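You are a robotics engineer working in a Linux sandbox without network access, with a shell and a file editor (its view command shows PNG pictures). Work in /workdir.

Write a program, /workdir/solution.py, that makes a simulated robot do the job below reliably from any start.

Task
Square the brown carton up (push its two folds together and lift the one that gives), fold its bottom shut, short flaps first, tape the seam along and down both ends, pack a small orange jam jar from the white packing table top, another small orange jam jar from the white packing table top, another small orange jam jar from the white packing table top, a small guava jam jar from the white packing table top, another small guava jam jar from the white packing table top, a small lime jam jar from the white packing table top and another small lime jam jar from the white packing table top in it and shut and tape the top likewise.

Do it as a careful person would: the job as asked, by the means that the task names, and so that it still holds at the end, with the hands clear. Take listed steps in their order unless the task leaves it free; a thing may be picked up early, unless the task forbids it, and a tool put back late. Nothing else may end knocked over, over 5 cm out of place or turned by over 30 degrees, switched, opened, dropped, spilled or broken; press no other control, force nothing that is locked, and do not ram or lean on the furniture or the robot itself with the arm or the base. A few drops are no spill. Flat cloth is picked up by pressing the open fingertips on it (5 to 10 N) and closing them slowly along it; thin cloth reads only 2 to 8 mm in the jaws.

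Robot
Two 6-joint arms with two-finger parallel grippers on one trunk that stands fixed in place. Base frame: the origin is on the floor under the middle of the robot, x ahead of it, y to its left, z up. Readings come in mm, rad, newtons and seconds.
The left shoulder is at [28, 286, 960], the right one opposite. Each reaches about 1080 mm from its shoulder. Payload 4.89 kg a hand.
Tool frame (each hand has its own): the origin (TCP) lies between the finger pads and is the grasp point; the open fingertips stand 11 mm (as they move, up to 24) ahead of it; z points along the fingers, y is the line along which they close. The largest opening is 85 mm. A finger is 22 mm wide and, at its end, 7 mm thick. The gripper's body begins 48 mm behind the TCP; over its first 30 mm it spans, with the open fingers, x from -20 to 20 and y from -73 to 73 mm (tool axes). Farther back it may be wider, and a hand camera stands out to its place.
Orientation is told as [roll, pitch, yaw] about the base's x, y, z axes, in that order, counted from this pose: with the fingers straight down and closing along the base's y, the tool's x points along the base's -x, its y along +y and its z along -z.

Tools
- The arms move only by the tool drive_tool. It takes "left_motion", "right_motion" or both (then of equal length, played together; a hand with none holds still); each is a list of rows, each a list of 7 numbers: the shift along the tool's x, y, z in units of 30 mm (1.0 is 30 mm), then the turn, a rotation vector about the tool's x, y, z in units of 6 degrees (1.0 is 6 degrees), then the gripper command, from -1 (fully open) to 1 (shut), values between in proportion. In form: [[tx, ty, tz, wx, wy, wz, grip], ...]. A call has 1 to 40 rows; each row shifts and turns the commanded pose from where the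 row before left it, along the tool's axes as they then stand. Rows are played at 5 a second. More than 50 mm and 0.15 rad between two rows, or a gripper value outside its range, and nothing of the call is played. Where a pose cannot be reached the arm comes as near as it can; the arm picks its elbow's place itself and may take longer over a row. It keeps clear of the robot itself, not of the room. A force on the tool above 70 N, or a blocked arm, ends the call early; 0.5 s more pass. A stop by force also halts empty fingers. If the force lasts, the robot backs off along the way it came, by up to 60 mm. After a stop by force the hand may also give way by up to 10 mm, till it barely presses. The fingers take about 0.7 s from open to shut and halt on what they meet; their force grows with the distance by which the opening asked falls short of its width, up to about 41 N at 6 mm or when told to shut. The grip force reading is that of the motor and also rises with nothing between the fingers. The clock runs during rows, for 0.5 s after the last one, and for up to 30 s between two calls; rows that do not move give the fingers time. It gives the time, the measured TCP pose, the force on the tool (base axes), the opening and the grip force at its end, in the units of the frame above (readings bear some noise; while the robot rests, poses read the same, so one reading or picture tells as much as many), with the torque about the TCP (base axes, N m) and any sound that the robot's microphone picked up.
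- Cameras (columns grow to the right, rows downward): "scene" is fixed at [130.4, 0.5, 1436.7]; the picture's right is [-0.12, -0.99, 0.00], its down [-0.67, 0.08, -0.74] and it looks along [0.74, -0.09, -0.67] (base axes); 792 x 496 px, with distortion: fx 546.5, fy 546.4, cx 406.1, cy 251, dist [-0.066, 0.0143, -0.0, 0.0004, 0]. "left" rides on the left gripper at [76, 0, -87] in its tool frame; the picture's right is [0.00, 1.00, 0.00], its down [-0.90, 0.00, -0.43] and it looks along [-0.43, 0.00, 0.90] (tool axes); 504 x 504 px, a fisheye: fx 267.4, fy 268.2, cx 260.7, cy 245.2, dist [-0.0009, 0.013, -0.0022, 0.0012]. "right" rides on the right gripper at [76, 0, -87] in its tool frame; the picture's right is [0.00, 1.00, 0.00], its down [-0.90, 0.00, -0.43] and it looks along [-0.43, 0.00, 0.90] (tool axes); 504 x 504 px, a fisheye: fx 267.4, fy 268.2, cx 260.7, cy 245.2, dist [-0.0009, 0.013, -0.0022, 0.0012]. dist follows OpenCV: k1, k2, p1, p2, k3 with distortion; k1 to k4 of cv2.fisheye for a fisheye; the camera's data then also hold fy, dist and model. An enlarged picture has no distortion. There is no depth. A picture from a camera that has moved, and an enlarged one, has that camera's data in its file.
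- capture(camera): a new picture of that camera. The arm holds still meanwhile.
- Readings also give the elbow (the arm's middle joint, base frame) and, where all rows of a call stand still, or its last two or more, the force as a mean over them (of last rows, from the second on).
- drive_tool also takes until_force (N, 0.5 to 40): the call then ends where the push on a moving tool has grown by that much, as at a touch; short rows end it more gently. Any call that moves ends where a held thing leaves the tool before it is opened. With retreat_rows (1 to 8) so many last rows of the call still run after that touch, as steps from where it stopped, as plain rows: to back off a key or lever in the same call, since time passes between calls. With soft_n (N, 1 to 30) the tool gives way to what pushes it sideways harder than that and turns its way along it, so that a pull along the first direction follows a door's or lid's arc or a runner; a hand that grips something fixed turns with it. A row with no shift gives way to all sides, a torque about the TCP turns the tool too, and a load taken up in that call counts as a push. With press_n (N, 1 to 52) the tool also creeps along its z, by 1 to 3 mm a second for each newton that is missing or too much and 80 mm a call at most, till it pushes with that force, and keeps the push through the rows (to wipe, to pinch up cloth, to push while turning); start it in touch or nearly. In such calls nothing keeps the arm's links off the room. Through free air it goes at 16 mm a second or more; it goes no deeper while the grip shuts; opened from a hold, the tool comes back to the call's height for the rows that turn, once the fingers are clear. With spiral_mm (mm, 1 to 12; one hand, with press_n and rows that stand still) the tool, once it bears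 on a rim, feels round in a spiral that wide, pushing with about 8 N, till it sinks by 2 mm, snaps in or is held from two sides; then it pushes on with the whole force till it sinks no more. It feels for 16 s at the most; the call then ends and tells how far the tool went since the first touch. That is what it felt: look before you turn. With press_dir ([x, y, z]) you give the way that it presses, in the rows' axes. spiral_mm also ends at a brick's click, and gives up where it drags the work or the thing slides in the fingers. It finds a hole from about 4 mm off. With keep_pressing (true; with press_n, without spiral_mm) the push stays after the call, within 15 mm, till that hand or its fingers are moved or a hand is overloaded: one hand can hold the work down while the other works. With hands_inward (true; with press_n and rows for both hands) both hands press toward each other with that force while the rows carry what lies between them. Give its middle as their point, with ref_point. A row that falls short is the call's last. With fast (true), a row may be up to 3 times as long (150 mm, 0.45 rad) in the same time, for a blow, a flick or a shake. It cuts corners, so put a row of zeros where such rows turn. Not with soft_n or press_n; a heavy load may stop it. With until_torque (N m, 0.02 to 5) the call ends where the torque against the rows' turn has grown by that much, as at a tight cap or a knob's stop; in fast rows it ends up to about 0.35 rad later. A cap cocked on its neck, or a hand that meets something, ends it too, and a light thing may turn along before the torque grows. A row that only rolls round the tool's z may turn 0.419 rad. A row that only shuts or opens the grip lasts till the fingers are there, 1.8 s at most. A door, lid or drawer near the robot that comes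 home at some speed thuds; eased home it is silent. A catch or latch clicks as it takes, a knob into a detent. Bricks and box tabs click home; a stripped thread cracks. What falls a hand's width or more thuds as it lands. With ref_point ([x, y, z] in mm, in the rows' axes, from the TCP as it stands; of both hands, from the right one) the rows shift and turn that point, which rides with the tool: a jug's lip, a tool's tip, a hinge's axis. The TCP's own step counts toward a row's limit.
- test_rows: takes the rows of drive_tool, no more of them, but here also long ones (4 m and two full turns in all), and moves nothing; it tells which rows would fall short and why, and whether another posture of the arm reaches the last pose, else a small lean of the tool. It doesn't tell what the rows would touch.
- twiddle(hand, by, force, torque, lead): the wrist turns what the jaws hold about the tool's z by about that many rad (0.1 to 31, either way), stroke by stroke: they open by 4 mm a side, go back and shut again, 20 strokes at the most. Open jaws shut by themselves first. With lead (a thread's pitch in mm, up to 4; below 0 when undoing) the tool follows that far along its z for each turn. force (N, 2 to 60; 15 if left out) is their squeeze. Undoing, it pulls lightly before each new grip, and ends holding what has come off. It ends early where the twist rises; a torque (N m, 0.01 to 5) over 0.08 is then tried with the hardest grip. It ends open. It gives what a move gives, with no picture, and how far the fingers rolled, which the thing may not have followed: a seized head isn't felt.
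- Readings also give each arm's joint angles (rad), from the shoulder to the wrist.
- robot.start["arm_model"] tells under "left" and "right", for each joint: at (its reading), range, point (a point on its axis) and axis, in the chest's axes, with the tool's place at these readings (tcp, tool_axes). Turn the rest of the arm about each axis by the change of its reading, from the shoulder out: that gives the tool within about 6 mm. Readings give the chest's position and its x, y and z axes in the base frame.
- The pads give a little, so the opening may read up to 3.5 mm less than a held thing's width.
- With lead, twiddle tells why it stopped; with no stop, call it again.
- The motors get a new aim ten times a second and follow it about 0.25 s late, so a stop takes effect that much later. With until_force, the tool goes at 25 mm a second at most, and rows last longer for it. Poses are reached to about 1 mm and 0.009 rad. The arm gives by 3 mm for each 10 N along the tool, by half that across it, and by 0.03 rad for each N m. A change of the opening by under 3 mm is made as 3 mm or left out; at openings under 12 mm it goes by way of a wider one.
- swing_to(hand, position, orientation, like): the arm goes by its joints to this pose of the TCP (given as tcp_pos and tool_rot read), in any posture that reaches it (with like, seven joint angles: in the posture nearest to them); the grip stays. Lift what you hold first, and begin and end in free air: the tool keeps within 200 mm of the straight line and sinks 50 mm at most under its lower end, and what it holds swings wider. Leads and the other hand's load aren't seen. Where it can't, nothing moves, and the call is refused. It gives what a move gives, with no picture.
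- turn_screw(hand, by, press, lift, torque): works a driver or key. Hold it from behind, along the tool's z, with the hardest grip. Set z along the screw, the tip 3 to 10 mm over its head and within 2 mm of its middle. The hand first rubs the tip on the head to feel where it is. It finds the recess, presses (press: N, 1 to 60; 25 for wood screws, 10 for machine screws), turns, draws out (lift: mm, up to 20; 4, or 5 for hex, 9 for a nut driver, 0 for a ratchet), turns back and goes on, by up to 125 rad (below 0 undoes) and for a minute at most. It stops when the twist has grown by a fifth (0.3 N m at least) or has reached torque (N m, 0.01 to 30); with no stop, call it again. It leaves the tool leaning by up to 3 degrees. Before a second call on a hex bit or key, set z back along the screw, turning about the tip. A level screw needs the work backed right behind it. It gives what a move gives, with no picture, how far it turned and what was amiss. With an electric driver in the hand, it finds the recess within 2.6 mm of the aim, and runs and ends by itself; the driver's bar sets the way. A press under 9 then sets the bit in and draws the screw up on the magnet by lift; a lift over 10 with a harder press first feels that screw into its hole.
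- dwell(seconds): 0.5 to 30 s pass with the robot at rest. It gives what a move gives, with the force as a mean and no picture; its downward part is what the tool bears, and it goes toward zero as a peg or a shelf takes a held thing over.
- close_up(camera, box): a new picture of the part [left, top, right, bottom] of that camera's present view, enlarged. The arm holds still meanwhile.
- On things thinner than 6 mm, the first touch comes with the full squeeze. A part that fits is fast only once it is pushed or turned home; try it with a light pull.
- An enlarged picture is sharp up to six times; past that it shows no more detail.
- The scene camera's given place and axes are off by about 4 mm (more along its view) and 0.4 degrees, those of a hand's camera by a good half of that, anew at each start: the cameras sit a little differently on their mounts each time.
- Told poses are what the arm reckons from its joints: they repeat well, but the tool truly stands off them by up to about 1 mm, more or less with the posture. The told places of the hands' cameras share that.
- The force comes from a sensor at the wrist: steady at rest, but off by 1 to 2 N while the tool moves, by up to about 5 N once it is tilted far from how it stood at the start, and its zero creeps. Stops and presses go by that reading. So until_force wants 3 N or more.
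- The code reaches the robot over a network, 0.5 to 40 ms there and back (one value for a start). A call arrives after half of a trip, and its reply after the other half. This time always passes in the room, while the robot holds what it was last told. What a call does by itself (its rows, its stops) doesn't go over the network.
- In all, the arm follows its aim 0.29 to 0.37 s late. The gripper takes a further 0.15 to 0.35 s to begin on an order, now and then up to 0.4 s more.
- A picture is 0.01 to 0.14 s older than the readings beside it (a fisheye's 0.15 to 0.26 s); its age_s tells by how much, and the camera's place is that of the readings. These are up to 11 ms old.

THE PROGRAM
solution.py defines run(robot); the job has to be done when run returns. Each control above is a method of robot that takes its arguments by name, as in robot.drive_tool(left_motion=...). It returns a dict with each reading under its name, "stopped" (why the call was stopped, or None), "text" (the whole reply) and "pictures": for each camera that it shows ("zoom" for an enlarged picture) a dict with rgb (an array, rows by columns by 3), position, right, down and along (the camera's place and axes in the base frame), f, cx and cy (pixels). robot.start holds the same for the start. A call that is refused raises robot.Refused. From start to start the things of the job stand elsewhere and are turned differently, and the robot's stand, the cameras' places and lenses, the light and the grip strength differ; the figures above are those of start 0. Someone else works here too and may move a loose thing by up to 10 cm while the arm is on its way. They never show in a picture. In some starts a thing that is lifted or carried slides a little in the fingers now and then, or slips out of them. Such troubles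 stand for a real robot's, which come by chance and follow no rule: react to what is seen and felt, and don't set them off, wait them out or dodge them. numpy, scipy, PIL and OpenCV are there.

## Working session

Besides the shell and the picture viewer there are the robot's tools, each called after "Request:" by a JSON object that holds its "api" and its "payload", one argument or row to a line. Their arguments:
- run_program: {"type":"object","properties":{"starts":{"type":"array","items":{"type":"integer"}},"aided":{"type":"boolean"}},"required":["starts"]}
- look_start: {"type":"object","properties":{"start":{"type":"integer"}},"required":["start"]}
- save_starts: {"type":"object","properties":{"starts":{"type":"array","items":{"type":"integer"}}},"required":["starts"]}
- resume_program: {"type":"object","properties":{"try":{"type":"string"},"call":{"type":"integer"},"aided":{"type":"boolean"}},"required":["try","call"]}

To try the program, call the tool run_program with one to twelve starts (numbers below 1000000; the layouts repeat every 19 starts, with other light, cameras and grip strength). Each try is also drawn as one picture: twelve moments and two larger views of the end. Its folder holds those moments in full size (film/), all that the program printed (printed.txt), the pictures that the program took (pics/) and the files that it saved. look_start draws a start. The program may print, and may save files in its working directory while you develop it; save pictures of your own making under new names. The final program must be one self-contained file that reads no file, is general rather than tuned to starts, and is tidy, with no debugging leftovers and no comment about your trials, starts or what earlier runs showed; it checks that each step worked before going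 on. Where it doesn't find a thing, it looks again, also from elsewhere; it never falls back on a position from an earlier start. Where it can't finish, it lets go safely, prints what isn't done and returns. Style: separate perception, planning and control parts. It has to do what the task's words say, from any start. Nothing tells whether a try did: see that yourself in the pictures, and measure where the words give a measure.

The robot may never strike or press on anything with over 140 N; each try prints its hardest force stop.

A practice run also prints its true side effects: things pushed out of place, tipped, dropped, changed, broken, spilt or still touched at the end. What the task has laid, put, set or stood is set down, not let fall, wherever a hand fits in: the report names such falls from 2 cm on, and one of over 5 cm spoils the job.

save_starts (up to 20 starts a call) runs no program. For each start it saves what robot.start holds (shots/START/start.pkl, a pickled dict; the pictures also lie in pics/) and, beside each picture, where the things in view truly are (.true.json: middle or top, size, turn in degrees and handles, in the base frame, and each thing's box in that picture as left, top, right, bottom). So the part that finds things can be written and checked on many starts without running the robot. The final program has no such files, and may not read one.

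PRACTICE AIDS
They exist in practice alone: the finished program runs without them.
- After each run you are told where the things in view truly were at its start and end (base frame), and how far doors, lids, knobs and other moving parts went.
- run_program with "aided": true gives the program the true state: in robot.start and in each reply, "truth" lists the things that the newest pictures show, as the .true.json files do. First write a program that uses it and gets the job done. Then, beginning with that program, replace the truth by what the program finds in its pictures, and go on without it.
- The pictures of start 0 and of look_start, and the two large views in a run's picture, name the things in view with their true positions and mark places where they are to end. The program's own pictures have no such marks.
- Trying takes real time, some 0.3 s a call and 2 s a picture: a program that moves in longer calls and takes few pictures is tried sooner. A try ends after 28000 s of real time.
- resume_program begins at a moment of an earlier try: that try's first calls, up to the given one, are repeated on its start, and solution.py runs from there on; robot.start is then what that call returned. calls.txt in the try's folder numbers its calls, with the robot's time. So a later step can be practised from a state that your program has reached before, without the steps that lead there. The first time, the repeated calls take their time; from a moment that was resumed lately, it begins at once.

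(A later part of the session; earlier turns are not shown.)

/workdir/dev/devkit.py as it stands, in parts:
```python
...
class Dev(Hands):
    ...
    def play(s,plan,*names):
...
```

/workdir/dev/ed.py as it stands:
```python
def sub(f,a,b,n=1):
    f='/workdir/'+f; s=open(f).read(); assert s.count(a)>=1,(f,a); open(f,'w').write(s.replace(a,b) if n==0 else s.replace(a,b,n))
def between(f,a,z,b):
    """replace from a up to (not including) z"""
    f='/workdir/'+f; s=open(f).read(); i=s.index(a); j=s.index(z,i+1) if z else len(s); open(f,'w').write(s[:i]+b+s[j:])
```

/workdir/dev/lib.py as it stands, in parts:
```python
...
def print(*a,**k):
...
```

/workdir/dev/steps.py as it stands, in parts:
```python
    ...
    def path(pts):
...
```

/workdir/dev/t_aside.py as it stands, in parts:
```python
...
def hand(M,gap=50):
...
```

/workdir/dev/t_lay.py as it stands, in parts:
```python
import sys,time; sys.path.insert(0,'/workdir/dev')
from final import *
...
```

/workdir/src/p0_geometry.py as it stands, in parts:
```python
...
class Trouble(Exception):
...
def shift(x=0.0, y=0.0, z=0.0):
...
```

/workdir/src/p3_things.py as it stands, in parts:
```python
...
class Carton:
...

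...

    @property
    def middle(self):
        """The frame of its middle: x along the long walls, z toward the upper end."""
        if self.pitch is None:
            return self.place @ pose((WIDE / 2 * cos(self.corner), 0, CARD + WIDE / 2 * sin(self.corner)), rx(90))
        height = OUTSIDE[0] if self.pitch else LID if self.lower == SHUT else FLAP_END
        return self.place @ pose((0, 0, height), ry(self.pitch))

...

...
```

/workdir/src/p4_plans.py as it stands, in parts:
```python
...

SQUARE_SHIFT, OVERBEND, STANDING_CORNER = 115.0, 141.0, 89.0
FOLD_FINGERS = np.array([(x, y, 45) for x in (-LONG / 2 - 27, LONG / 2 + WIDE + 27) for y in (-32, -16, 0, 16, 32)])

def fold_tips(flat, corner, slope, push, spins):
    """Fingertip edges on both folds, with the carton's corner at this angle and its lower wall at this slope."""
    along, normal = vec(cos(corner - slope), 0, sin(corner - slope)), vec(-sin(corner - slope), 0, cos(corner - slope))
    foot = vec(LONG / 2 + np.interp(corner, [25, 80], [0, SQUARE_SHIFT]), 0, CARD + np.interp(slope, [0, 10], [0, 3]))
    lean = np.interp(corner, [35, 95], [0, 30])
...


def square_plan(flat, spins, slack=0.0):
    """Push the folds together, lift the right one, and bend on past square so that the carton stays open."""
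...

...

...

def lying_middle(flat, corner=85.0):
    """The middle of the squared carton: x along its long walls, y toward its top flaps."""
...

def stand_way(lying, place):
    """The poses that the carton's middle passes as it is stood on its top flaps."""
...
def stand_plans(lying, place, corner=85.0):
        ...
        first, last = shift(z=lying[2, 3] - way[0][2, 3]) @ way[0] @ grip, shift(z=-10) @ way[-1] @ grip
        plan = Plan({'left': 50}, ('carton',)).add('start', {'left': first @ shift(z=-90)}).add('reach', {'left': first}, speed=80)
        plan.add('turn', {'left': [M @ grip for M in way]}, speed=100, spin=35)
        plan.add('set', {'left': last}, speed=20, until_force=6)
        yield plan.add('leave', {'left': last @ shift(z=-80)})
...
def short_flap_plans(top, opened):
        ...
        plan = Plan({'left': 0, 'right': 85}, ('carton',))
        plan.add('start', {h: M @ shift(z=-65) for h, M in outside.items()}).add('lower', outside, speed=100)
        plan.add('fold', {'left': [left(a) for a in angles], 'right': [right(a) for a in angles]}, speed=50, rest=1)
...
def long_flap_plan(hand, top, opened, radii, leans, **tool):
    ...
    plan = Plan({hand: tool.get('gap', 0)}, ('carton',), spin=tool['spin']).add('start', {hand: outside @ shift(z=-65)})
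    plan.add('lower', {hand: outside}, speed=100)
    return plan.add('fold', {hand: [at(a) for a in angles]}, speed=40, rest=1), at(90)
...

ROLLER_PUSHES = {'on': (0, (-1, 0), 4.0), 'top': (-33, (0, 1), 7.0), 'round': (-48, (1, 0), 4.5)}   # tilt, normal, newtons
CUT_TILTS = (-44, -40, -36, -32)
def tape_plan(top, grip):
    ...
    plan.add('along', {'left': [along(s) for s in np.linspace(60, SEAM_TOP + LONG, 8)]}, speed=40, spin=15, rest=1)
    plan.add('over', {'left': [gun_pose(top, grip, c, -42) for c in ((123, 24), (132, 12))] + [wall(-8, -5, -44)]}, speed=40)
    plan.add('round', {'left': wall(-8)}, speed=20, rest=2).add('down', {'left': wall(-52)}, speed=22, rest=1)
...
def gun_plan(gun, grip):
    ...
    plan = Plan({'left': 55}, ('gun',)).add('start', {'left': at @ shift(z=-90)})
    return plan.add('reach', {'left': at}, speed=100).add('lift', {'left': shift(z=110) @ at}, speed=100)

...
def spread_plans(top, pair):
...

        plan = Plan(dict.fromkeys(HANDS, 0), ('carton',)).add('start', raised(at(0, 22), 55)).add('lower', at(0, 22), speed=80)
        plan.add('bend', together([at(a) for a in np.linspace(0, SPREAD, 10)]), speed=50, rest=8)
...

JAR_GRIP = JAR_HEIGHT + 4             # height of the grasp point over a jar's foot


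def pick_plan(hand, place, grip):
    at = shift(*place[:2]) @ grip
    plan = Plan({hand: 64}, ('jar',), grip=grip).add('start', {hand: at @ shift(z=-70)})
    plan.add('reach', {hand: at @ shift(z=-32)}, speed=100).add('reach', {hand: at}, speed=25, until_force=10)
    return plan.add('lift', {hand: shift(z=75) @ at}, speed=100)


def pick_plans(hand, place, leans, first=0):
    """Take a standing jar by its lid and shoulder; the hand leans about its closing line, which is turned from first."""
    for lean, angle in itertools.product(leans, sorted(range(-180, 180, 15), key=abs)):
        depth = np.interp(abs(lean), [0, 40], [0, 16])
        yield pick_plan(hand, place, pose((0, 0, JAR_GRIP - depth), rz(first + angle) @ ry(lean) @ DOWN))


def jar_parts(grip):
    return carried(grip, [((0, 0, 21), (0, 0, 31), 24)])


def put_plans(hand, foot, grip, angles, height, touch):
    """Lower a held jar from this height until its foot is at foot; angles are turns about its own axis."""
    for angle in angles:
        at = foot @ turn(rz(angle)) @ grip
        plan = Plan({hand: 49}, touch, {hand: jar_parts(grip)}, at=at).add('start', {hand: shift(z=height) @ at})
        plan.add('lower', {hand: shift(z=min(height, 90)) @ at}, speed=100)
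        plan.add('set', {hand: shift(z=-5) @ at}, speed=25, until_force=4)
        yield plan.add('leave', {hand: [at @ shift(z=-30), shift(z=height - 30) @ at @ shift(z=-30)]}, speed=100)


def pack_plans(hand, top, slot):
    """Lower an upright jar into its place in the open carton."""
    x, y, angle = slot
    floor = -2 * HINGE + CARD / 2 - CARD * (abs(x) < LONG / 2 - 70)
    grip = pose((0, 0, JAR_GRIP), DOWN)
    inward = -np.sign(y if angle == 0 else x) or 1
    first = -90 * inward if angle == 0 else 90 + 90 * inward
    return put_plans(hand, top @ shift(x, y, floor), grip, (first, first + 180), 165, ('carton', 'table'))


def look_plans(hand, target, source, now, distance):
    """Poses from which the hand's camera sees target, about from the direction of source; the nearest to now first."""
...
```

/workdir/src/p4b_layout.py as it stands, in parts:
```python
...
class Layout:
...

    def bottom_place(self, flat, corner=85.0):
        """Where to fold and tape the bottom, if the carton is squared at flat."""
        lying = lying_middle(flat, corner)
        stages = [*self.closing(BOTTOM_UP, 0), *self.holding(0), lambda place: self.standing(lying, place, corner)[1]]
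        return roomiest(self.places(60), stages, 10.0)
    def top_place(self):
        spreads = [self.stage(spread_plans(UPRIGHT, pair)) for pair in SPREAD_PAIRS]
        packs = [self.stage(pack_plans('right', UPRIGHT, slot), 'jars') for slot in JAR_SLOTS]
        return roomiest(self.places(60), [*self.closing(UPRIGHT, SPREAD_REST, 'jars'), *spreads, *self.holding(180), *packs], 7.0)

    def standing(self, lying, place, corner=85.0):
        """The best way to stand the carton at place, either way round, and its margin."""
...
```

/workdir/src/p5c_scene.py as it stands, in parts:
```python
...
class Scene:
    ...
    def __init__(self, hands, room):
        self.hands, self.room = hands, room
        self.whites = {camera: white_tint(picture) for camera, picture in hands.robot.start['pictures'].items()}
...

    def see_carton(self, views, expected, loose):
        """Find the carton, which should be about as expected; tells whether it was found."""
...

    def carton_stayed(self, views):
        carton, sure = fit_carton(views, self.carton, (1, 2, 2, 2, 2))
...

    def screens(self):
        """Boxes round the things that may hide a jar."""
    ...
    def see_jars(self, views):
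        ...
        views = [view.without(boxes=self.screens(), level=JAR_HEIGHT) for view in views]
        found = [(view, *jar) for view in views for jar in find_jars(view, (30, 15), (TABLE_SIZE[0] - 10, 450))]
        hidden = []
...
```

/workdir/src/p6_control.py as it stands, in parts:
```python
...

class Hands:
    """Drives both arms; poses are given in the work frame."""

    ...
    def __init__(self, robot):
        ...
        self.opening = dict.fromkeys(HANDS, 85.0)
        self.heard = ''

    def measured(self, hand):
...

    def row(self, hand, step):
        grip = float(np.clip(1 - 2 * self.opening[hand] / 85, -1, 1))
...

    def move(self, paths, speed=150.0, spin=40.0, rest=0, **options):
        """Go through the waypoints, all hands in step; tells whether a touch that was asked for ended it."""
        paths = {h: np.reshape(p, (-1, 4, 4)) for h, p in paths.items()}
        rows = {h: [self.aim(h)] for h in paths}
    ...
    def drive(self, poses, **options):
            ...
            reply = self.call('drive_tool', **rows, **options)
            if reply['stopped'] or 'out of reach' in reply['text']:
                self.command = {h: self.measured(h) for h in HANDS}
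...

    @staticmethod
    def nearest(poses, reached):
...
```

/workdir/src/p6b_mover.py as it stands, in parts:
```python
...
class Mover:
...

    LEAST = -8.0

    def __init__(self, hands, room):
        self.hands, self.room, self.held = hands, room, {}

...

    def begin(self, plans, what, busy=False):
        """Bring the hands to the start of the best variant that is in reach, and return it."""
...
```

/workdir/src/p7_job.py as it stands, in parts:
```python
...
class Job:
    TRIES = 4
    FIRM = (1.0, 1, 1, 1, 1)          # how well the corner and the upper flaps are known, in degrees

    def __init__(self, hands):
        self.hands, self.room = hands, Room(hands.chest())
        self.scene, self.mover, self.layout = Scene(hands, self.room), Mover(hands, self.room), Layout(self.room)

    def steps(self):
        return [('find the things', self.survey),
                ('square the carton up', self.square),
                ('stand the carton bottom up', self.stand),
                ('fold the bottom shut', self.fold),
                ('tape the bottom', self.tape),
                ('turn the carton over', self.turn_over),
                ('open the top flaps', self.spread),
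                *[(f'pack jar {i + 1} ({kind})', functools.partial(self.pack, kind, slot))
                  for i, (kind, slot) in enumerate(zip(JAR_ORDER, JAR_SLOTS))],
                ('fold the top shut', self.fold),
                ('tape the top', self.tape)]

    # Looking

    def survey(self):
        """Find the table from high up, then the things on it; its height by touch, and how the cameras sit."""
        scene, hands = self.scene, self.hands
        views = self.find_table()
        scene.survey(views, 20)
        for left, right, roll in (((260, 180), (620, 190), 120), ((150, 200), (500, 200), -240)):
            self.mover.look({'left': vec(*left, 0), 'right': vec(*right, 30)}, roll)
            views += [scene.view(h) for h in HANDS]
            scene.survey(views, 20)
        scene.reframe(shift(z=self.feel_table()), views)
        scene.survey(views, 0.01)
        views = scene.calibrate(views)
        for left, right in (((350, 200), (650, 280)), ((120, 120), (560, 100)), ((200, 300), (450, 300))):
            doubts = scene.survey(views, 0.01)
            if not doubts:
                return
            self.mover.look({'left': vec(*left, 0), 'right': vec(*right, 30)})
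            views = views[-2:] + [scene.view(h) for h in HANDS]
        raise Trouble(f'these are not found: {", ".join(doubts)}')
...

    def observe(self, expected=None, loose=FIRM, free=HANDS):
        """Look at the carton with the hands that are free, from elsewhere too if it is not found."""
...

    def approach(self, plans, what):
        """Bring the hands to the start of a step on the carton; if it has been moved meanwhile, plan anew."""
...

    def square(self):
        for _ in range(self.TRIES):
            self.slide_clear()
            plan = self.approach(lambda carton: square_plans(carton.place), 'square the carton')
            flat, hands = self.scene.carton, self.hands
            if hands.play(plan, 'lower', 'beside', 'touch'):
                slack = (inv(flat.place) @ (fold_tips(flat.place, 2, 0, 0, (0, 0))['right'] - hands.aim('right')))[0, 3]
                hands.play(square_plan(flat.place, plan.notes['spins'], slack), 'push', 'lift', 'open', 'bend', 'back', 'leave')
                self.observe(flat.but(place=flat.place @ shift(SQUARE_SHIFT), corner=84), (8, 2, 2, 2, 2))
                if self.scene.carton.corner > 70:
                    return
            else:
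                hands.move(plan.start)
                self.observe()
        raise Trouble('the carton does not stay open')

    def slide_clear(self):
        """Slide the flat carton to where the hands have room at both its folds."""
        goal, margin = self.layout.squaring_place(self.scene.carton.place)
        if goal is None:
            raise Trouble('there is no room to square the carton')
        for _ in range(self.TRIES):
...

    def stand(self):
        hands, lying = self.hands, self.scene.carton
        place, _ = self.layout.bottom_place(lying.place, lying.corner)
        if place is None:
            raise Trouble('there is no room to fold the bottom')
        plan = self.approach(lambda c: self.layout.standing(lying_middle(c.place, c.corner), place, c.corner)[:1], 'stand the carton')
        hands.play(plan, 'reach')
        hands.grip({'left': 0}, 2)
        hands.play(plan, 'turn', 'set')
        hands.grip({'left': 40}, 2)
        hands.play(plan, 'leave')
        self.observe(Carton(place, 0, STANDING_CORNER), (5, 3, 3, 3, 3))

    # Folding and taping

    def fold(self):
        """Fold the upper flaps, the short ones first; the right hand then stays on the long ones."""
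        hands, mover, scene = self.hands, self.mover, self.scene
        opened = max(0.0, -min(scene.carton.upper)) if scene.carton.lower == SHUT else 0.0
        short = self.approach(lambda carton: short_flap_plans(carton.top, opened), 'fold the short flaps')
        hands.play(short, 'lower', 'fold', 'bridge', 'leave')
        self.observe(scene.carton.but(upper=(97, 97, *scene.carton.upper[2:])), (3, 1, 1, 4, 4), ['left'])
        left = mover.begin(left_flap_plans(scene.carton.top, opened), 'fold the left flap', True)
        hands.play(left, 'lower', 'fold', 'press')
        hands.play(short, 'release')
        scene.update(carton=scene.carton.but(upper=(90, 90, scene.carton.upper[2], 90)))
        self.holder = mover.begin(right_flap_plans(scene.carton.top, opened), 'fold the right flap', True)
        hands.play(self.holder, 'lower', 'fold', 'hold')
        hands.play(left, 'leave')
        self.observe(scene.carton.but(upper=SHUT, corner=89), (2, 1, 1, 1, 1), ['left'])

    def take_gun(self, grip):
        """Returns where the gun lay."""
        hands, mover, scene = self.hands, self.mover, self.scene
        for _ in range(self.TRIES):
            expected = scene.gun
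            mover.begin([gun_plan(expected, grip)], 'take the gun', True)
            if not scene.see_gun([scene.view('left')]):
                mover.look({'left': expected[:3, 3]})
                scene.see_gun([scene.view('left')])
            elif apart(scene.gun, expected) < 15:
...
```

```bash
cd /workdir && cp -r src src_ctx8 && cat > /tmp/e1.py <<'EOF'
import sys; sys.path.insert(0,'/workdir/dev')
from ed import *
f='src/p6_control.py'
sub(f,'''class Hands:
''','''class Dropped(Trouble):
    """A held thing has left the hand."""


class Hands:
''')
sub(f,'''        self.heard = ''
''','''        self.held, self.lost, self.heard = {}, {}, ''          # the shape of what a hand holds; where it lost a thing
''')
sub(f,'''    def row(self, hand, step):''','''    def take(self, hand, widths, parts=()):
        """Shut the fingers; tells whether they hold something between these widths."""
        self.grip({hand: 0}, 2)
        if widths[0] < self.gap(hand) < widths[1]:
            self.held[hand] = parts
        return hand in self.held

    def release(self, hand, gap):
        self.held.pop(hand, None)
        self.grip({hand: gap}, 2)

    def drop(self, hand):
        del self.held[hand]
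        self.lost[hand] = self.pose(hand)[:3, 3]
        raise Dropped(f'the {hand} hand has lost what it held')

    def row(self, hand, step):''')
between(f,'    def move(','        paths = {h: np.reshape','''    def move(self, paths, speed=150.0, spin=40.0, rest=0, guard=None, **options):
        """Go through the waypoints, all hands in step; tells whether a touch that was asked for ended it.

        With guard, nothing is to be touched: a push of so many newtons stops the hands."""
        if guard and self.move(paths, speed, spin, rest, until_force=guard):
            raise Stopped('a hand has met something')
        if guard:
            return False
''')
between(f,'            if reply[\'stopped\'] or','    @staticmethod','''            stopped = reply['stopped'] or 'a pose was out of reach' * ('out of reach' in reply['text'])
            touched = 'until_force' in options and 'as was asked' in stopped
            if stopped:
                self.command = {h: self.measured(h) for h in HANDS}
            for h, p in poses.items():
                if touched or not stopped:
                    self.command[h] = self.frame @ (self.nearest(p[first:last + 1], self.pose(h)) if touched else p[last])
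            for h in self.held:
                if self.gap(h) < 1 or f'({h} hand): the held thing left' in stopped:
                    self.drop(h)
            if touched:
                return True
            if stopped:
                raise Stopped(stopped)
        return False

''')
f='src/p6b_mover.py'
sub(f,'LEAST = -8.0','LEAST = -6.0')
sub(f,'self.hands, self.room, self.held = hands, room, {}','self.hands, self.room = hands, room')
sub(f,'self.held','self.hands.held',0)
sub(f,'''    def begin(self''','''    def withdraw(self):
        """After a mishap: draw both hands back from whatever they were at, as far as nothing is in the way."""
        for h in HANDS:
            if self.room.margins({h: self.joints(h)[None]}, {h: self.hands.gap(h)}, self.hands.held)[0] < 20:
                back = self.hands.pose(h) @ shift(z=-30)
                with contextlib.suppress(Stopped):
                    self.hands.move({h: [shift(z=8) @ back, shift(z=70) @ back]}, guard=12)

    def begin(self''')

f='src/p4_plans.py'
between(f,'def square_plan(','def lying_middle','''def square_plan(place, corner, spins, slack=0.0):
    """Push the folds together, lift the right one, and bend on past square so that the carton stays open."""
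    def at(corner, slope=0):
        push = np.interp(corner, [2, 8, 16, 30, 50], [slack + 25, slack + 22, slack + 8, slack, 0])
        return fold_tips(flat, corner, slope, push, spins)

    def moved(poses, left, right):
        return {h: pose(flat[:3, :3] @ d) @ poses[h] for h, d in zip(HANDS, (left, right))}

    first = 2 if corner < 12 else corner
    flat = place @ shift(-square_shift(first))
    on = fold_tips(flat, first, 0, 0, spins)
    beside = moved(on, (-5, 0, 0), (5, 0, 0))
    slopes = np.linspace(0, OVERBEND - 95, 8)
    plan = Plan(dict.fromkeys(HANDS, 30), ('table', 'carton'), spins=spins, on=on['right'], end=flat @ shift(square_shift(90)))
    plan.add('start', raised(beside, 80)).add('lower', raised(beside, 60)).add('lower', raised(beside, 3), guard=8)
    plan.add('beside', beside, speed=25).add('beside', {'left': on['left']}, speed=25)
    if first == 2:
        plan.add('touch', {'right': fold_tips(flat, 2, 0, 18, spins)['right']}, speed=12, until_force=6)
        plan.add('push', {'right': at(2)['right']}, speed=25)
        plan.add('push', together([at(c) for c in (5, 8, 12, 16)]), speed=60, rest=2)
    plan.add('open', together([at(c) for c in range(20, 96, 5) if c > first]), speed=60, rest=1)
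    plan.add('bend', together([at(95 + s, s) for s in slopes[1:]]), speed=60, rest=8)
    plan.add('bend', together([at(95 + s, s) for s in slopes[-2::-1]]), speed=60)
    clear = moved(at(95), (-20, 0, 10), (40, 0, 0))
    plan.add('leave', clear, speed=40)
    return plan.add('leave', moved(clear, (-25, 0, 60), (0, 0, 50)))


def square_plans(place, corner=2):
    return (square_plan(place, corner, (0, s)) for s in (0, 180))


''')
sub(f,'SQUARE_SHIFT, OVERBEND, STANDING_CORNER = 115.0, 141.0, 89.0','OVERBEND, STANDING_CORNER = 141.0, 89.0')
sub(f,'def fold_tips(','''def square_shift(corner):
    """How far the carton is slid to the right while it opens, so that the left hand has room."""
    return np.interp(corner, [25, 80], [0, 115])


def fold_tips(''')
sub(f,'np.interp(corner, [25, 80], [0, SQUARE_SHIFT])','square_shift(corner)')
sub(f,""".add('start', {'left': first @ shift(z=-90)}).add('reach', {'left': first}, speed=80)
""",""".add('start', {'left': first @ shift(z=-90)})
        plan.add('reach', {'left': first @ shift(z=-60)}).add('reach', {'left': first}, guard=8)
""")
sub(f,".add('lower', outside, speed=100)",".add('lower', outside, guard=8)")
sub(f,"plan.add('lower', {hand: outside}, speed=100)","plan.add('lower', {hand: outside}, guard=8)")
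sub(f,".add('lower', at(0, 22), speed=80)",".add('lower', at(0, 22), guard=8)")
sub(f,"return plan.add('reach', {'left': at}, speed=100).add('lift'","plan.add('reach', {'left': at @ shift(z=-50)}).add('reach', {'left': at}, until_force=8)\n    return plan.add('lift'")
sub(f,"{'on': (0, (-1, 0), 4.0), 'top': (-33, (0, 1), 7.0), 'round': (-48, (1, 0), 4.5)}","{'on': (0, (-1, 0), 5.0), 'top': (-33, (0, 1), 7.0), 'round': (-48, (1, 0), 5.5)}")
sub(f,"[wall(-8, -5, -44)]}, speed=40)","[wall(-8, -5, -44)]}, speed=40, rest=2)")
between(f,'JAR_GRIP =','def look_plans','''JAR_GRIP = JAR_HEIGHT + 4             # height of the grasp point over a jar's foot
JAR_UPRIGHT = pose((0, 0, JAR_GRIP), DOWN)


def pick_plan(foot, grip):
    """The right hand takes the jar whose foot has this frame."""
    at = foot @ grip
    plan = Plan({'right': 64}, ('table',), grip=grip).add('start', {'right': at @ shift(z=-70)})
    plan.add('reach', {'right': at @ shift(z=-32)}, speed=100).add('reach', {'right': at}, until_force=10)
    return plan.add('lift', {'right': shift(z=75) @ at}, speed=100)


def pick_plans(place, leans, first=0):
    """Take a standing jar by its lid and shoulder; the hand leans about its closing line, which is turned from first."""
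    for lean, angle in itertools.product(leans, sorted(range(-180, 180, 15), key=abs)):
        depth = np.interp(abs(lean), [0, 40], [0, 16])
        yield pick_plan(shift(*place), pose((0, 0, JAR_GRIP - depth), rz(first + angle) @ ry(lean) @ DOWN))


def lying_pick_plans(foot, leans):
    """Take a lying jar by its sides; the hand leans so far from the jar's axis, beyond its lid."""
    for lean, spin in itertools.product(leans, (0, 180)):
        yield pick_plan(foot, pose((-6, 0, 28), ry(-lean) @ DOWN @ rz(spin)))


def jar_parts(grip):
    return carried(grip, [((0, 0, 21), (0, 0, 31), 24)])


def put_plans(feet, grip, height, touch):
    """Lower the held jar from this height until its foot has one of these frames."""
    for foot in feet:
        at = foot @ grip
        plan = Plan({'right': 49}, touch, {'right': jar_parts(grip)}, at=at, foot=foot).add('start', {'right': shift(z=height) @ at})
        plan.add('lower', {'right': shift(z=min(height, 90)) @ at}, speed=100)
        plan.add('set', {'right': shift(z=-8) @ at}, until_force=4)
        yield plan.add('leave', {'right': [at @ shift(z=-30), shift(z=height - 30) @ at @ shift(z=-30)]}, speed=100)


def pack_plans(top, slot, grip=JAR_UPRIGHT):
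    """Lower an upright jar into its place in the open carton."""
    x, y, angle = slot
    floor = -2 * HINGE + CARD / 2 - CARD * (abs(x) < LONG / 2 - 70)
    inward = -np.sign(y if angle == 0 else x) or 1
    first = -90 * inward if angle == 0 else 90 + 90 * inward
    return put_plans([top @ pose((x, y, floor), rz(a)) for a in (first, first + 180)], grip, 165, ('carton', 'table'))


''')
f='src/p4b_layout.py'
sub(f,"pack_plans('right', UPRIGHT, slot)","pack_plans(UPRIGHT, slot)")
between(f,'    def bottom_place(','        stages = [*self.closing(BOTTOM_UP','''    def bottom_place(self, lying, corner):
        """Where to fold and tape the bottom of the squared carton."""
''')
sub(f,'def standing(self, lying, place, corner=85.0):','def standing(self, lying, place, corner):')
s=open('/workdir/'+f).read()
s+='''
    def jar_spot(self, grip, near):
        """Plans to put the held jar on a free spot: standing if the grip allows it, else lying with its lid to the hand.

        It can be taken from straight above there, or so that it can be stood up."""
        stands = grip[2, 2] < -0.5

        def feet(spot):
            return [pose(spot, rz(angle)) @ (np.eye(4) if stands else JAR_LYING) for angle in range(0, 360, 30)]

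        def putting(spot):
            chosen = [foot for foot in feet(spot) if stands or self.room.best(lying_pick_plans(foot, RIGHTING))[1] > 3]
            return put_plans(chosen, grip, 75, ('table',))

        solids = list(itertools.chain(*self.room.without('table').solids.values()))
        spots = sorted(grid(range(420, 721, 30), range(50, 291, 30), 0), key=lambda p: np.linalg.norm(p - near))
        spot, _ = roomiest(spots, [lambda p: min(solid.distance(p + 26 * UP) for solid in solids) - 55,
                                   lambda p: self.room.best(pick_plans(p, (0,)))[1], lambda p: self.room.best(putting(p))[1]], 7.0)
        if spot is None:
            raise Trouble('there is no free spot for a jar')
        return putting(spot)

    def easiest_pick(self, places, others, first):
        """Of the jars at these places, the one that the hand takes with the least lean, and its plan."""
        best, room = (None, None, -np.inf), self.room.without('jars')
        for lean, place in itertools.product((0, 15, 30, 45), places):
            room.solids['jars'] = jar_solids([other for other in others if other is not place])
            plan, margin = room.best(pick_plans(place, {lean, -lean}, first))
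            if margin > best[2] + 1:
                best = place, plan, margin
            if best[2] > 3:
                break
        return best
'''
open('/workdir/'+f,'w').write(s)
sub('src/p4_plans.py','JAR_UPRIGHT = pose((0, 0, JAR_GRIP), DOWN)\n','JAR_UPRIGHT = pose((0, 0, JAR_GRIP), DOWN)\nRIGHTING, RELAYING = (45, 55, 35), (90, 70, 110, 130)     # leans on a lying jar: it can then be stood up, or only laid elsewhere\n')
sub('src/p3_things.py','''    @property
    def top(self):''','''    @property
    def lying(self):
        """The frame of its middle, with y toward the lower end."""
        return self.middle @ turn(rx(-90))

    @property
    def top(self):''')
between('src/p4_plans.py','def lying_middle','def stand_way','')
EOF
python /tmp/e1.py && grep -n "lying_middle\|SQUARE_SHIFT" -r src dev/*.py
```

```text
src/p7_job.py:110:                self.observe(flat.but(place=flat.place @ shift(SQUARE_SHIFT), corner=84), (8, 2, 2, 2, 2))
src/p7_job.py:134:        plan = self.approach(lambda c: self.layout.standing(lying_middle(c.place, c.corner), place, c.corner)[:1], 'stand the carton')
dev/t_lay.py:10:    if 'b' in sys.argv[1] and q is not None: b,m=L.bottom_place(q@shift(SQUARE_SHIFT)); o+=f' bottom{d(b)} {m:.0f} {lap()}'
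```

```bash
cd /workdir && cat > /tmp/e2.py <<'EOF'
import sys; sys.path.insert(0,'/workdir/dev')
from ed import *
f='src/p5c_scene.py'
between(f,'    def see_carton(','    def carton_stayed','''    def see_carton(self, views, guesses, loose):
        """Find the carton, which should be about like one of the guesses; tells whether it was found."""
        carton, sure = max((find_carton(views, guess, loose) for guess in guesses), key=lambda f: f[1])
        if sure >= self.SURE:
            self.update(carton=carton)
        return sure >= self.SURE

    def see_gun(self, views, guess, reach=(130, 130, 60)):
        gun, sure = find_gun(views, guess, reach)
        if sure >= self.SURE:
            self.update(gun=gun)
        return sure >= self.SURE

''')
between(f,'    def screens(','        found = [(view, *jar)','''    def bare(self, view, level):
        """The view less what the leaflet and the carton hide of the plane at this level, and less the gun."""
        slope = pose(R=rx(np.degrees(np.arctan2(LEAFLET_SLOPE[2], LEAFLET_SLOPE[1]))))
        view = view.without(boxes=[(self.leaflet @ slope @ shift(y=150), (210, 150, 1)),
                                   *[(frame, vec(*half) + 3) for frame, half in self.carton.panels()]], level=level)
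        return view if self.gun is None else view.without(boxes=[(self.gun @ shift(0, 0, 29), (158, 66, 30))])

    def see_loose_jar(self, view, near, reach):
        """The frame of the foot of a jar near there that is not one of the known ones, or None."""
        view = self.bare(view, 0).without([((place + 5 * UP, place + 45 * UP), 27) for _, place in self.jars])
        foot, sure = find_loose_jar(view, near, reach)
        return foot if sure >= 0.6 else None

    def forget(self, place):
        self.update(jars=[jar for jar in self.jars if np.linalg.norm(jar[1] - place) > LID_RADIUS])

    def see_jars(self, views):
        """Note the jars that show on the table, and forget those that plainly have gone; returns the former."""
        views = [self.bare(view, JAR_HEIGHT) for view in views]
''')
f='src/p5b_find.py'
s=open('/workdir/'+f).read()
s+='''

def shows_tape(views, top):
    """Whether the pictures show tape along the seam and on the ends, as far as these are in view."""
    along, near, far = np.split(tape_contrast(views, top), (17, 20))
    return np.isfinite(along).sum() > 8 and (along < 0.1).sum() < 2 and (near < 0.1).sum() < 2 and (far < 0.1).sum() < 2
'''
open('/workdir/'+f,'w').write(s)

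f='src/p7_job.py'
between(f,'    TRIES = 4','    # Looking','''    TRIES = 4
    FIRM, VAGUE = (1.0, 1, 1, 1, 1), (8.0, 12, 12, 12, 12)     # how well the corner and the upper flaps are known

    def __init__(self, hands):
        self.hands, self.room = hands, Room(hands.chest())
        self.scene, self.mover, self.layout = Scene(hands, self.room), Mover(hands, self.room), Layout(self.room)
        self.outcomes = []            # how the carton may be left if the step at hand breaks off
        self.gun_home = self.grip = None
        self.strips = 0

    def steps(self):
        return [('find the things', self.survey),
                ('square the carton up', self.square),
                ('stand the carton bottom up', self.stand),
                ('fold the bottom shut and tape it', self.close),
                ('turn the carton over', self.turn_over),
                ('open the top flaps', self.spread),
                *[(f'pack jar {i + 1} ({kind})', functools.partial(self.pack, kind, slot))
                  for i, (kind, slot) in enumerate(zip(JAR_ORDER, JAR_SLOTS))],
                ('fold the top shut and tape it', self.close)]

    def persist(self, step):
        """Do a step; after a mishap, get the hands free, look how things stand and do it again."""
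        self.outcomes, self.strips = [], 0
        for attempt in range(self.TRIES + 1):
            try:
                if attempt and step != self.survey:
                    self.let_go()
                    self.observe(self.scene.carton, *self.outcomes, loose=self.VAGUE)
                return step()
            except Trouble as trouble:
                if attempt == self.TRIES:
                    raise
                self.report(trouble)

    def report(self, trouble):
        print(f'Trying again, as {trouble}.')

    def let_go(self):
        """Put down what the hands hold, and draw them back."""
        hands = self.hands
        if 'left' in hands.held and not hands.held['left']:
            hands.move({'left': shift(z=-40) @ hands.aim('left')}, until_force=6)
            hands.release('left', 40)
        self.mover.withdraw()
        if 'left' in hands.held:
            self.return_gun()
        if 'right' in hands.held:
            self.set_aside()

''')
between(f,'    def observe(','    def approach','''    def observe(self, *guesses, loose=FIRM, free=HANDS):
        """Look at the carton with the hands that are free, from elsewhere too if it is like none of the guesses."""
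        guesses, views = guesses or [self.scene.carton], []
        self.scene.update(carton=guesses[0])
        self.room.solids['carton'] = [solid for guess in guesses for solid in guess.solids()]
        for off in ((0, 0, 0), (60, 60, 60), (-60, -40, 100)):
            self.mover.look(dict.fromkeys(free, guesses[0].middle[:3, 3] + off))
            views += [self.scene.view(h) for h in free]
            if self.scene.see_carton(views, guesses, loose):
                self.scene.see_jars(views)
                return views
        raise Trouble('the carton is not found as it should be')

''')
between(f,'    def square(self)','    def slide_clear','''    def square(self):
        hands = self.hands
        if self.scene.carton.corner > 70:
            return
        if self.scene.carton.corner < 12:
            self.slide_clear()
        plan = self.approach(lambda carton: square_plans(carton.place, carton.corner), 'square the carton')
        flat, slack = self.scene.carton, 0.0
        hands.play(plan, 'lower', 'beside')
        if flat.corner < 12:
            if not hands.play(plan, 'touch'):
                raise Trouble('the folds are not felt')
            slack = (inv(flat.place) @ (plan.notes['on'] - hands.aim('right')))[0, 3]
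        squared = flat.but(place=plan.notes['end'], corner=84)
        self.outcomes = [squared, flat.but(corner=15), flat.but(place=blend(flat.place, squared.place, 0.5), corner=35)]
        hands.play(square_plan(flat.place, flat.corner, plan.notes['spins'], slack), 'push', 'open', 'bend', 'leave')
        self.observe(squared, loose=(8, 2, 2, 2, 2))
        if self.scene.carton.corner <= 70:
            raise Trouble('the carton does not stay open')

''')
between(f,'    def stand(self)','','''    def stand(self):
        hands, carton = self.hands, self.scene.carton
        place, _ = self.layout.bottom_place(carton.lying, carton.corner)
        if place is None:
            raise Trouble('there is no room to fold the bottom')
        if carton.pitch is not None and apart(carton.place, place) < 20:
            return
        plan = self.approach(lambda c: self.layout.standing(c.lying, place, c.corner)[:1], 'stand the carton')
        hands.play(plan, 'reach')
        if not hands.take('left', (1, 9)):
            hands.release('left', 50)
            raise Trouble('the flap is not in the hand')
        standing, midway = Carton(place, 0, STANDING_CORNER), blend(carton.place, place, 0.5)
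        self.outcomes = [standing, standing.but(place=midway), carton.but(place=midway), carton.but(place=place)]
        hands.play(plan, 'turn', 'set')
        hands.release('left', 40)
        hands.play(plan, 'leave')
        self.observe(standing, loose=(5, 3, 3, 3, 3))
        if apart(self.scene.carton.place, place) > 40:
            raise Trouble('the carton does not stand where it should')

    # Folding and taping

    def close(self):
        """Fold the upper flaps and tape them; a strip that does not look whole gets a second one over it."""
        carton = self.scene.carton
        self.outcomes = [carton.but(upper=upper) for upper in (
            (60, 60, *carton.upper[2:]), (70, 70, carton.upper[2], 45), (75, 75, 45, 45), SHUT)]
        holder = self.fold()
        top, room = self.scene.carton.top, self.room.without('gun')
        self.take_gun(max(GUN_GRIPS, key=lambda g: min(room.best([tape_plan(top, drooped(g, a))])[1] for a in (0, 7))))
        sounded_right = self.lay_tape(top, holder)
        self.strips += 1
        self.hands.play(holder, 'leave')
        self.return_gun()
        views = self.observe(loose=(1, 1, 1, 4, 4))
        if min(self.scene.carton.upper[2:]) < 80:
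            raise Trouble('the flaps do not stay shut')
        if self.strips < 2 and not (sounded_right and shows_tape(views, self.scene.carton.top)):
            raise Trouble('the tape does not run from end to end')

    def fold(self):
        """Fold the upper flaps, the short ones first; the right hand stays on the long ones. Returns its plan."""
        hands, mover, scene = self.hands, self.mover, self.scene
        opened = max(0.0, -min(scene.carton.upper)) if scene.carton.lower == SHUT else 0.0
        short = None
        if min(scene.carton.upper[2:]) < 20:
            short = self.approach(lambda carton: short_flap_plans(carton.top, opened), 'fold the short flaps')
            hands.play(short, 'lower', 'fold', 'bridge', 'leave')
            self.observe(scene.carton.but(upper=(97, 97, *scene.carton.upper[2:])), loose=(3, 1, 1, 4, 4), free=['left'])
        left = mover.begin(left_flap_plans(scene.carton.top, opened), 'fold the left flap', bool(short))
        hands.play(left, 'lower', 'fold', 'press')
        if short:
            hands.play(short, 'release')
        scene.update(carton=scene.carton.but(upper=(90, 90, scene.carton.upper[2], 90)))
        holder = mover.begin(right_flap_plans(scene.carton.top, opened), 'fold the right flap', True)
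        hands.play(holder, 'lower', 'fold', 'hold')
        hands.play(left, 'leave')
        self.observe(scene.carton.but(upper=SHUT, corner=89), loose=(2, 1, 1, 1, 1), free=['left'])
        return holder

    def find_gun(self):
        """Look for the gun: round where it was last known, then round where it lay at first."""
        scene = self.scene
        last = shift(*self.hands.lost.pop('left')[:2]) if 'left' in self.hands.lost else scene.gun
        for guess in filter(lambda g: g is not None, (last, self.gun_home, shift(150, 200), shift(330, 200))):
            self.mover.look({'left': guess[:3, 3]})
            if scene.see_gun([scene.view('left')], guess, (160, 160, 180)):
                return
        raise Trouble('the gun is not found')

    def take_gun(self, grip):
        hands, mover, scene = self.hands, self.mover, self.scene
        for _ in range(self.TRIES):
            if scene.gun is None:
                self.find_gun()
            expected = scene.gun
            mover.begin([gun_plan(expected, grip)], 'take the gun', True)
            if not scene.see_gun([scene.view('left')], expected):
                self.find_gun()
            elif apart(scene.gun, expected) < 15:
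                plan = gun_plan(scene.gun, grip)
                hands.move(plan.start)
                if not hands.play(plan, 'reach') and hands.take('left', (19, 26), carried(grip, GUN_PARTS)):
                    self.gun_home, self.grip = scene.gun if self.gun_home is None else self.gun_home, grip
                    scene.update(gun=None)
                    hands.play(plan, 'lift')
                    return
                hands.release('left', 55)
                hands.move(plan.start)
        raise Trouble('the gun is not in the hand')

    def measure_gun(self):
        """Find how the gun sits in the hand now."""
        grip, sure = find_gun_in_hand(self.scene.view('left'), self.hands.pose('left'), self.grip)
        if sure >= self.scene.SURE:
            self.grip, self.hands.held['left'] = grip, carried(grip, GUN_PARTS)
        return sure >= self.scene.SURE

    def return_gun(self):
        hands, home = self.hands, self.gun_home
        self.mover.travel({'left': shift(z=60) @ home @ self.grip})
        self.measure_gun()
        hands.move({'left': [shift(z=60) @ home @ self.grip, shift(z=14) @ home @ self.grip]}, speed=80)
        hands.move({'left': shift(z=-8) @ home @ self.grip}, speed=15, until_force=3)
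        hands.release('left', 55)
        self.scene.update(gun=home)
        hands.move({'left': hands.aim('left') @ shift(z=-90)})
        self.scene.see_gun([self.scene.view('left')], home)

    def lay_tape(self, top, holder):
        """One strip from the near wall to the far one; tells whether it was heard to stick on both and to be cut."""
        hands = self.hands
        hands.play(self.mover.begin([tape_plan(top, drooped(self.grip, 3)).until('near')], 'tape', True), 'near')
        if not self.measure_gun():
            raise Trouble('the gun does not sit well in the hand')
        hands.play(tape_plan(top, self.grip), 'near')
        free = hands.force('left')
        top, first = self.press_roller(top, 'on', free)
        hands.play(tape_plan(top, self.grip), 'up')
        top, _ = self.press_roller(top, 'top', free)
        hands.play(tape_plan(top, self.grip), 'join')
        hands.play(holder, 'aside')
        hands.play(tape_plan(top, self.grip), 'along', 'over')
        top, last = self.press_roller(top, 'round', hands.force('left'))
        plan, hands.heard = tape_plan(top, self.grip), ''
        hands.play(plan, 'down')
        for tilt in CUT_TILTS:
            if 'snap' not in hands.heard:
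                hands.play(plan, f'cut {tilt}')
        hands.play(plan, 'leave')
        return first and (last or 'rip' in hands.heard) and 'snap' in hands.heard

    def press_roller(self, top, stroke, free):
        """Set the roller's push on one face right by feel; on a wall it grows until the tape is heard to stick.

        Returns top, moved so that the plans give this push, and whether the tape was heard."""
        hands, (tilt, normal, wanted) = self.hands, ROLLER_PUSHES[stroke]
        outward, most, hands.heard = top[:3, :3] @ (normal[0], 0, normal[1]), wanted + 2, ''
        for _ in range(self.TRIES + 2):
            hands.play(tape_plan(top, self.grip), stroke)
            push, stuck = (hands.force('left') - free) @ outward, stroke == 'top' or 'rip' in hands.heard
            if not stuck and push > wanted - 0.6:
                wanted = min(push + 1.2, most)
            if -0.6 < push - wanted < 1.5:
                break
            top = pose(outward * np.clip((push - wanted) * (roller_give(tilt, normal) @ normal), -4, 4)) @ top
        return top, stuck

    # Turning the carton over and opening its top

    def turn_over(self):
        goal, _ = self.layout.top_place()
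        if goal is None:
            raise Trouble('there is no room to pack the carton')
        for _ in range(2 * self.TRIES):
            carton = self.scene.carton
            if carton.lower == SHUT and apart(carton.place, goal) < 15:
                return
            carry = self.layout.turning(carton.place, 180 if carton.lower == SHUT else carton.pitch, goal)
            if carry is None:
                break
            plan = self.approach(lambda c: self.layout.carrying(Carry(c.place, carry.goal, carry.pitches))[:1], 'carry the carton')
            pitch, midway = carry.pitches[1], blend(carry.start, carry.goal, 0.5)
            after = Carton(carry.goal, lower=SHUT) if abs(pitch) == 180 else Carton(carry.goal, pitch, upper=SHUT)
            self.outcomes = [after, after.but(place=midway), carton.but(place=midway)]
            self.hands.play(plan)
            self.observe(after)
        raise Trouble('there is no room to turn the carton over')

    def spread(self):
        for pair in SPREAD_PAIRS:
            def narrow():
                return max(angle for flap, angle in zip(FLAPS, self.scene.carton.upper) if flap in pair) > -35

            if narrow():
                upper = [-SPREAD_REST if flap in pair else angle for flap, angle in zip(FLAPS, self.scene.carton.upper)]
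                self.hands.play(self.approach(lambda carton: spread_plans(carton.top, pair), 'open the top flaps'))
                self.outcomes = [self.scene.carton.but(upper=tuple(upper))]
                self.observe(*self.outcomes, loose=(1, 8, 8, 8, 8))
            if narrow():
                raise Trouble('the top flaps do not stay open')

    # Packing

    def pack(self, kind, slot):
        hands, scene = self.hands, self.scene
        if 'right' in hands.lost and not self.retrieve():
            return
        self.take_jar(kind)
        if self.grip[2, 2] > -0.99:
            self.take_jar(kind, self.set_aside())
        self.grip = JAR_UPRIGHT
        self.mover.begin(pack_plans(scene.carton.top, slot), 'pack a jar')
        self.observe(loose=(1, 4, 4, 4, 4), free=['left'])
        self.measure_jar()
        plan = self.mover.begin(pack_plans(scene.carton.top, slot, self.grip), 'pack a jar')
        self.set_down(plan)
        foot = plan.notes['foot'][:3, 3]
        place, sure = fit_lid(scene.view('right'), foot)
        if sure < scene.SURE or np.linalg.norm(place - foot) > 12:
            hands.lost['right'] = foot
            raise Trouble('the jar is not seen in its place')

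    def take_jar(self, kind, near=None):
        """Take a standing jar of this kind, the one nearest to near if that is given."""
        hands, mover, scene = self.hands, self.mover, self.scene
        sought = itertools.cycle(((620, 190), (450, 280), (680, 330), (300, 200), (560, 80)))
        for _ in range(3 * self.TRIES):
            source = self.room.arms['right'].place if near is None else near
            places = sorted((p for k, p in scene.jars if k == kind), key=lambda p: np.linalg.norm(p - source))
            if not places:
                self.look_for_jars(vec(*next(sought), 30))
                continue
            place, plan, margin = self.layout.easiest_pick(places if near is None else places[:1], [p for _, p in scene.jars],
                                                           heading(hands.aim('right') @ turn(DOWN)))
            if margin < mover.LEAST:
                raise Trouble('there is no room to take a jar')
            mover.begin([plan], 'take a jar')
            seen = [p for k, p in scene.see_jars([scene.view('right')]) if k == kind and np.linalg.norm(p - place) < 12]
            scene.forget(place)
            if seen and self.pick(kind, pick_plan(shift(*seen[0]), plan.notes['grip'])):
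                return
            self.look_for_jars(place)
        raise Trouble(f'no {kind} jar could be taken')

    def look_for_jars(self, target):
        self.mover.look({'right': target})
        self.scene.see_jars([self.scene.view('right')])

    def pick(self, kind, plan):
        """Tells whether the jar is in the hand."""
        hands = self.hands
        hands.move(plan.start)
        if not hands.play(plan, 'reach') and hands.take('right', (36, 45), jar_parts(plan.notes['grip'])):
            self.kind, self.grip = kind, plan.notes['grip']
            hands.play(plan, 'lift')
            return True
        hands.release('right', 64)
        hands.move(plan.start)
        return False

    def measure_jar(self):
        """Find where the upright jar hangs in the hand now."""
        grip, sure = find_jar_in_hand(self.scene.view('right'), self.hands.pose('right'), JAR_UPRIGHT)
        if sure >= self.scene.SURE and grip[2, 2] > -cos(10):
            self.grip = grip
            raise Trouble('the jar has turned in the hand')
        if sure >= self.scene.SURE:
            self.grip = shift(*(20 * UP - apply(JAR_UPRIGHT @ inv(grip), 20 * UP))) @ JAR_UPRIGHT

    def set_down(self, plan):
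        """Lower the held jar and let go of it, unless it meets something on the way."""
        hands = self.hands
        hands.play(plan, 'lower', 'set')
        if hands.pose('right')[2, 3] > plan.notes['at'][2, 3] + 12:
            hands.move(plan.start)
            raise Trouble('the jar has met something')
        hands.release('right', 49)
        hands.play(plan, 'leave')

    def set_aside(self):
        """Put the held jar on a free spot of the table, standing if that can be done; returns the spot."""
        plan = self.mover.begin(self.layout.jar_spot(self.grip, self.hands.aim('right')[:3, 3]), 'set a jar aside')
        self.set_down(plan)
        foot = plan.notes['foot']
        if foot[2, 2] > 0.5:
            self.scene.update(jars=self.scene.jars + [(self.kind, foot[:3, 3])])
        else:
            self.hands.lost['right'] = foot[:3, 3]
        return foot[:3, 3]

    def retrieve(self):
        """Find the jar that has left the hand and have it stand on the table; tells False if it is in the carton."""
        hands, mover, scene = self.hands, self.mover, self.scene
        for _ in range(self.TRIES):
            foot = self.find_lost_jar(hands.lost['right'] * (1, 1, 0))
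            if foot is None or foot[2, 2] > 0.5:
                del hands.lost['right']
                scene.update(jars=scene.jars + ([] if foot is None else [(self.kind, foot[:3, 3])]))
                return foot is not None
            hands.lost['right'] = foot[:3, 3]
            righting = self.room.best(lying_pick_plans(foot, RIGHTING))[1] > 0
            grip = mover.begin(lying_pick_plans(foot, RIGHTING + RELAYING * (not righting)), 'take a lying jar').notes['grip']
            seen = scene.see_loose_jar(scene.view('right'), foot[:3, 3], 70)
            foot = foot if seen is None else seen
            if np.linalg.norm((foot @ grip - hands.aim('right') @ shift(z=70)) * (50, 50, 50, 1)) < 25:
                if self.pick(self.kind, pick_plan(foot, grip)):
                    del hands.lost['right']
                    self.set_aside()
                if 'right' not in hands.lost:
                    return True
        raise Trouble('the jar that slipped could not be stood up')

    def find_lost_jar(self, near):
        """The frame of its foot; None if it left the hand over the carton and is nowhere on the table."""
        scene = self.scene
        over = (np.abs(apply(inv(scene.carton.place), near)[:2]) < OUTSIDE).all()
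        scene.forget(near)
        for target, reach in ((near, 130), (vec(600, 200, 0), 230), (vec(350, 200, 0), 230)):
            self.mover.look({'right': target})
            foot = scene.see_loose_jar(scene.view('right'), target, reach)
            if foot is not None:
                return foot
        if not over:
            raise Trouble('the jar that slipped is not found')
        return None


def run(robot):
    job = Job(Hands(robot))
    steps = job.steps()
    for i, (_, step) in enumerate(steps):
        try:
            job.persist(step)
        except (Trouble, robot.Refused) as trouble:
            with contextlib.suppress(Trouble, robot.Refused):
                job.let_go()
            print(f'Given up, as {trouble}. Not done: {"; ".join(name for name, _ in steps[i:])}.')
            return
    print('The carton is packed and taped.')
''')
sub(f,'self.gun_home = self.grip = None','self.gun_home = None\n        self.kind = self.grip = None  # the kind of the jar taken last; the grip on it, or on the gun')
EOF
python /tmp/e2.py && sed -n 1,5p src/p7_job.py >/dev/null
```

```text
(no output)
```

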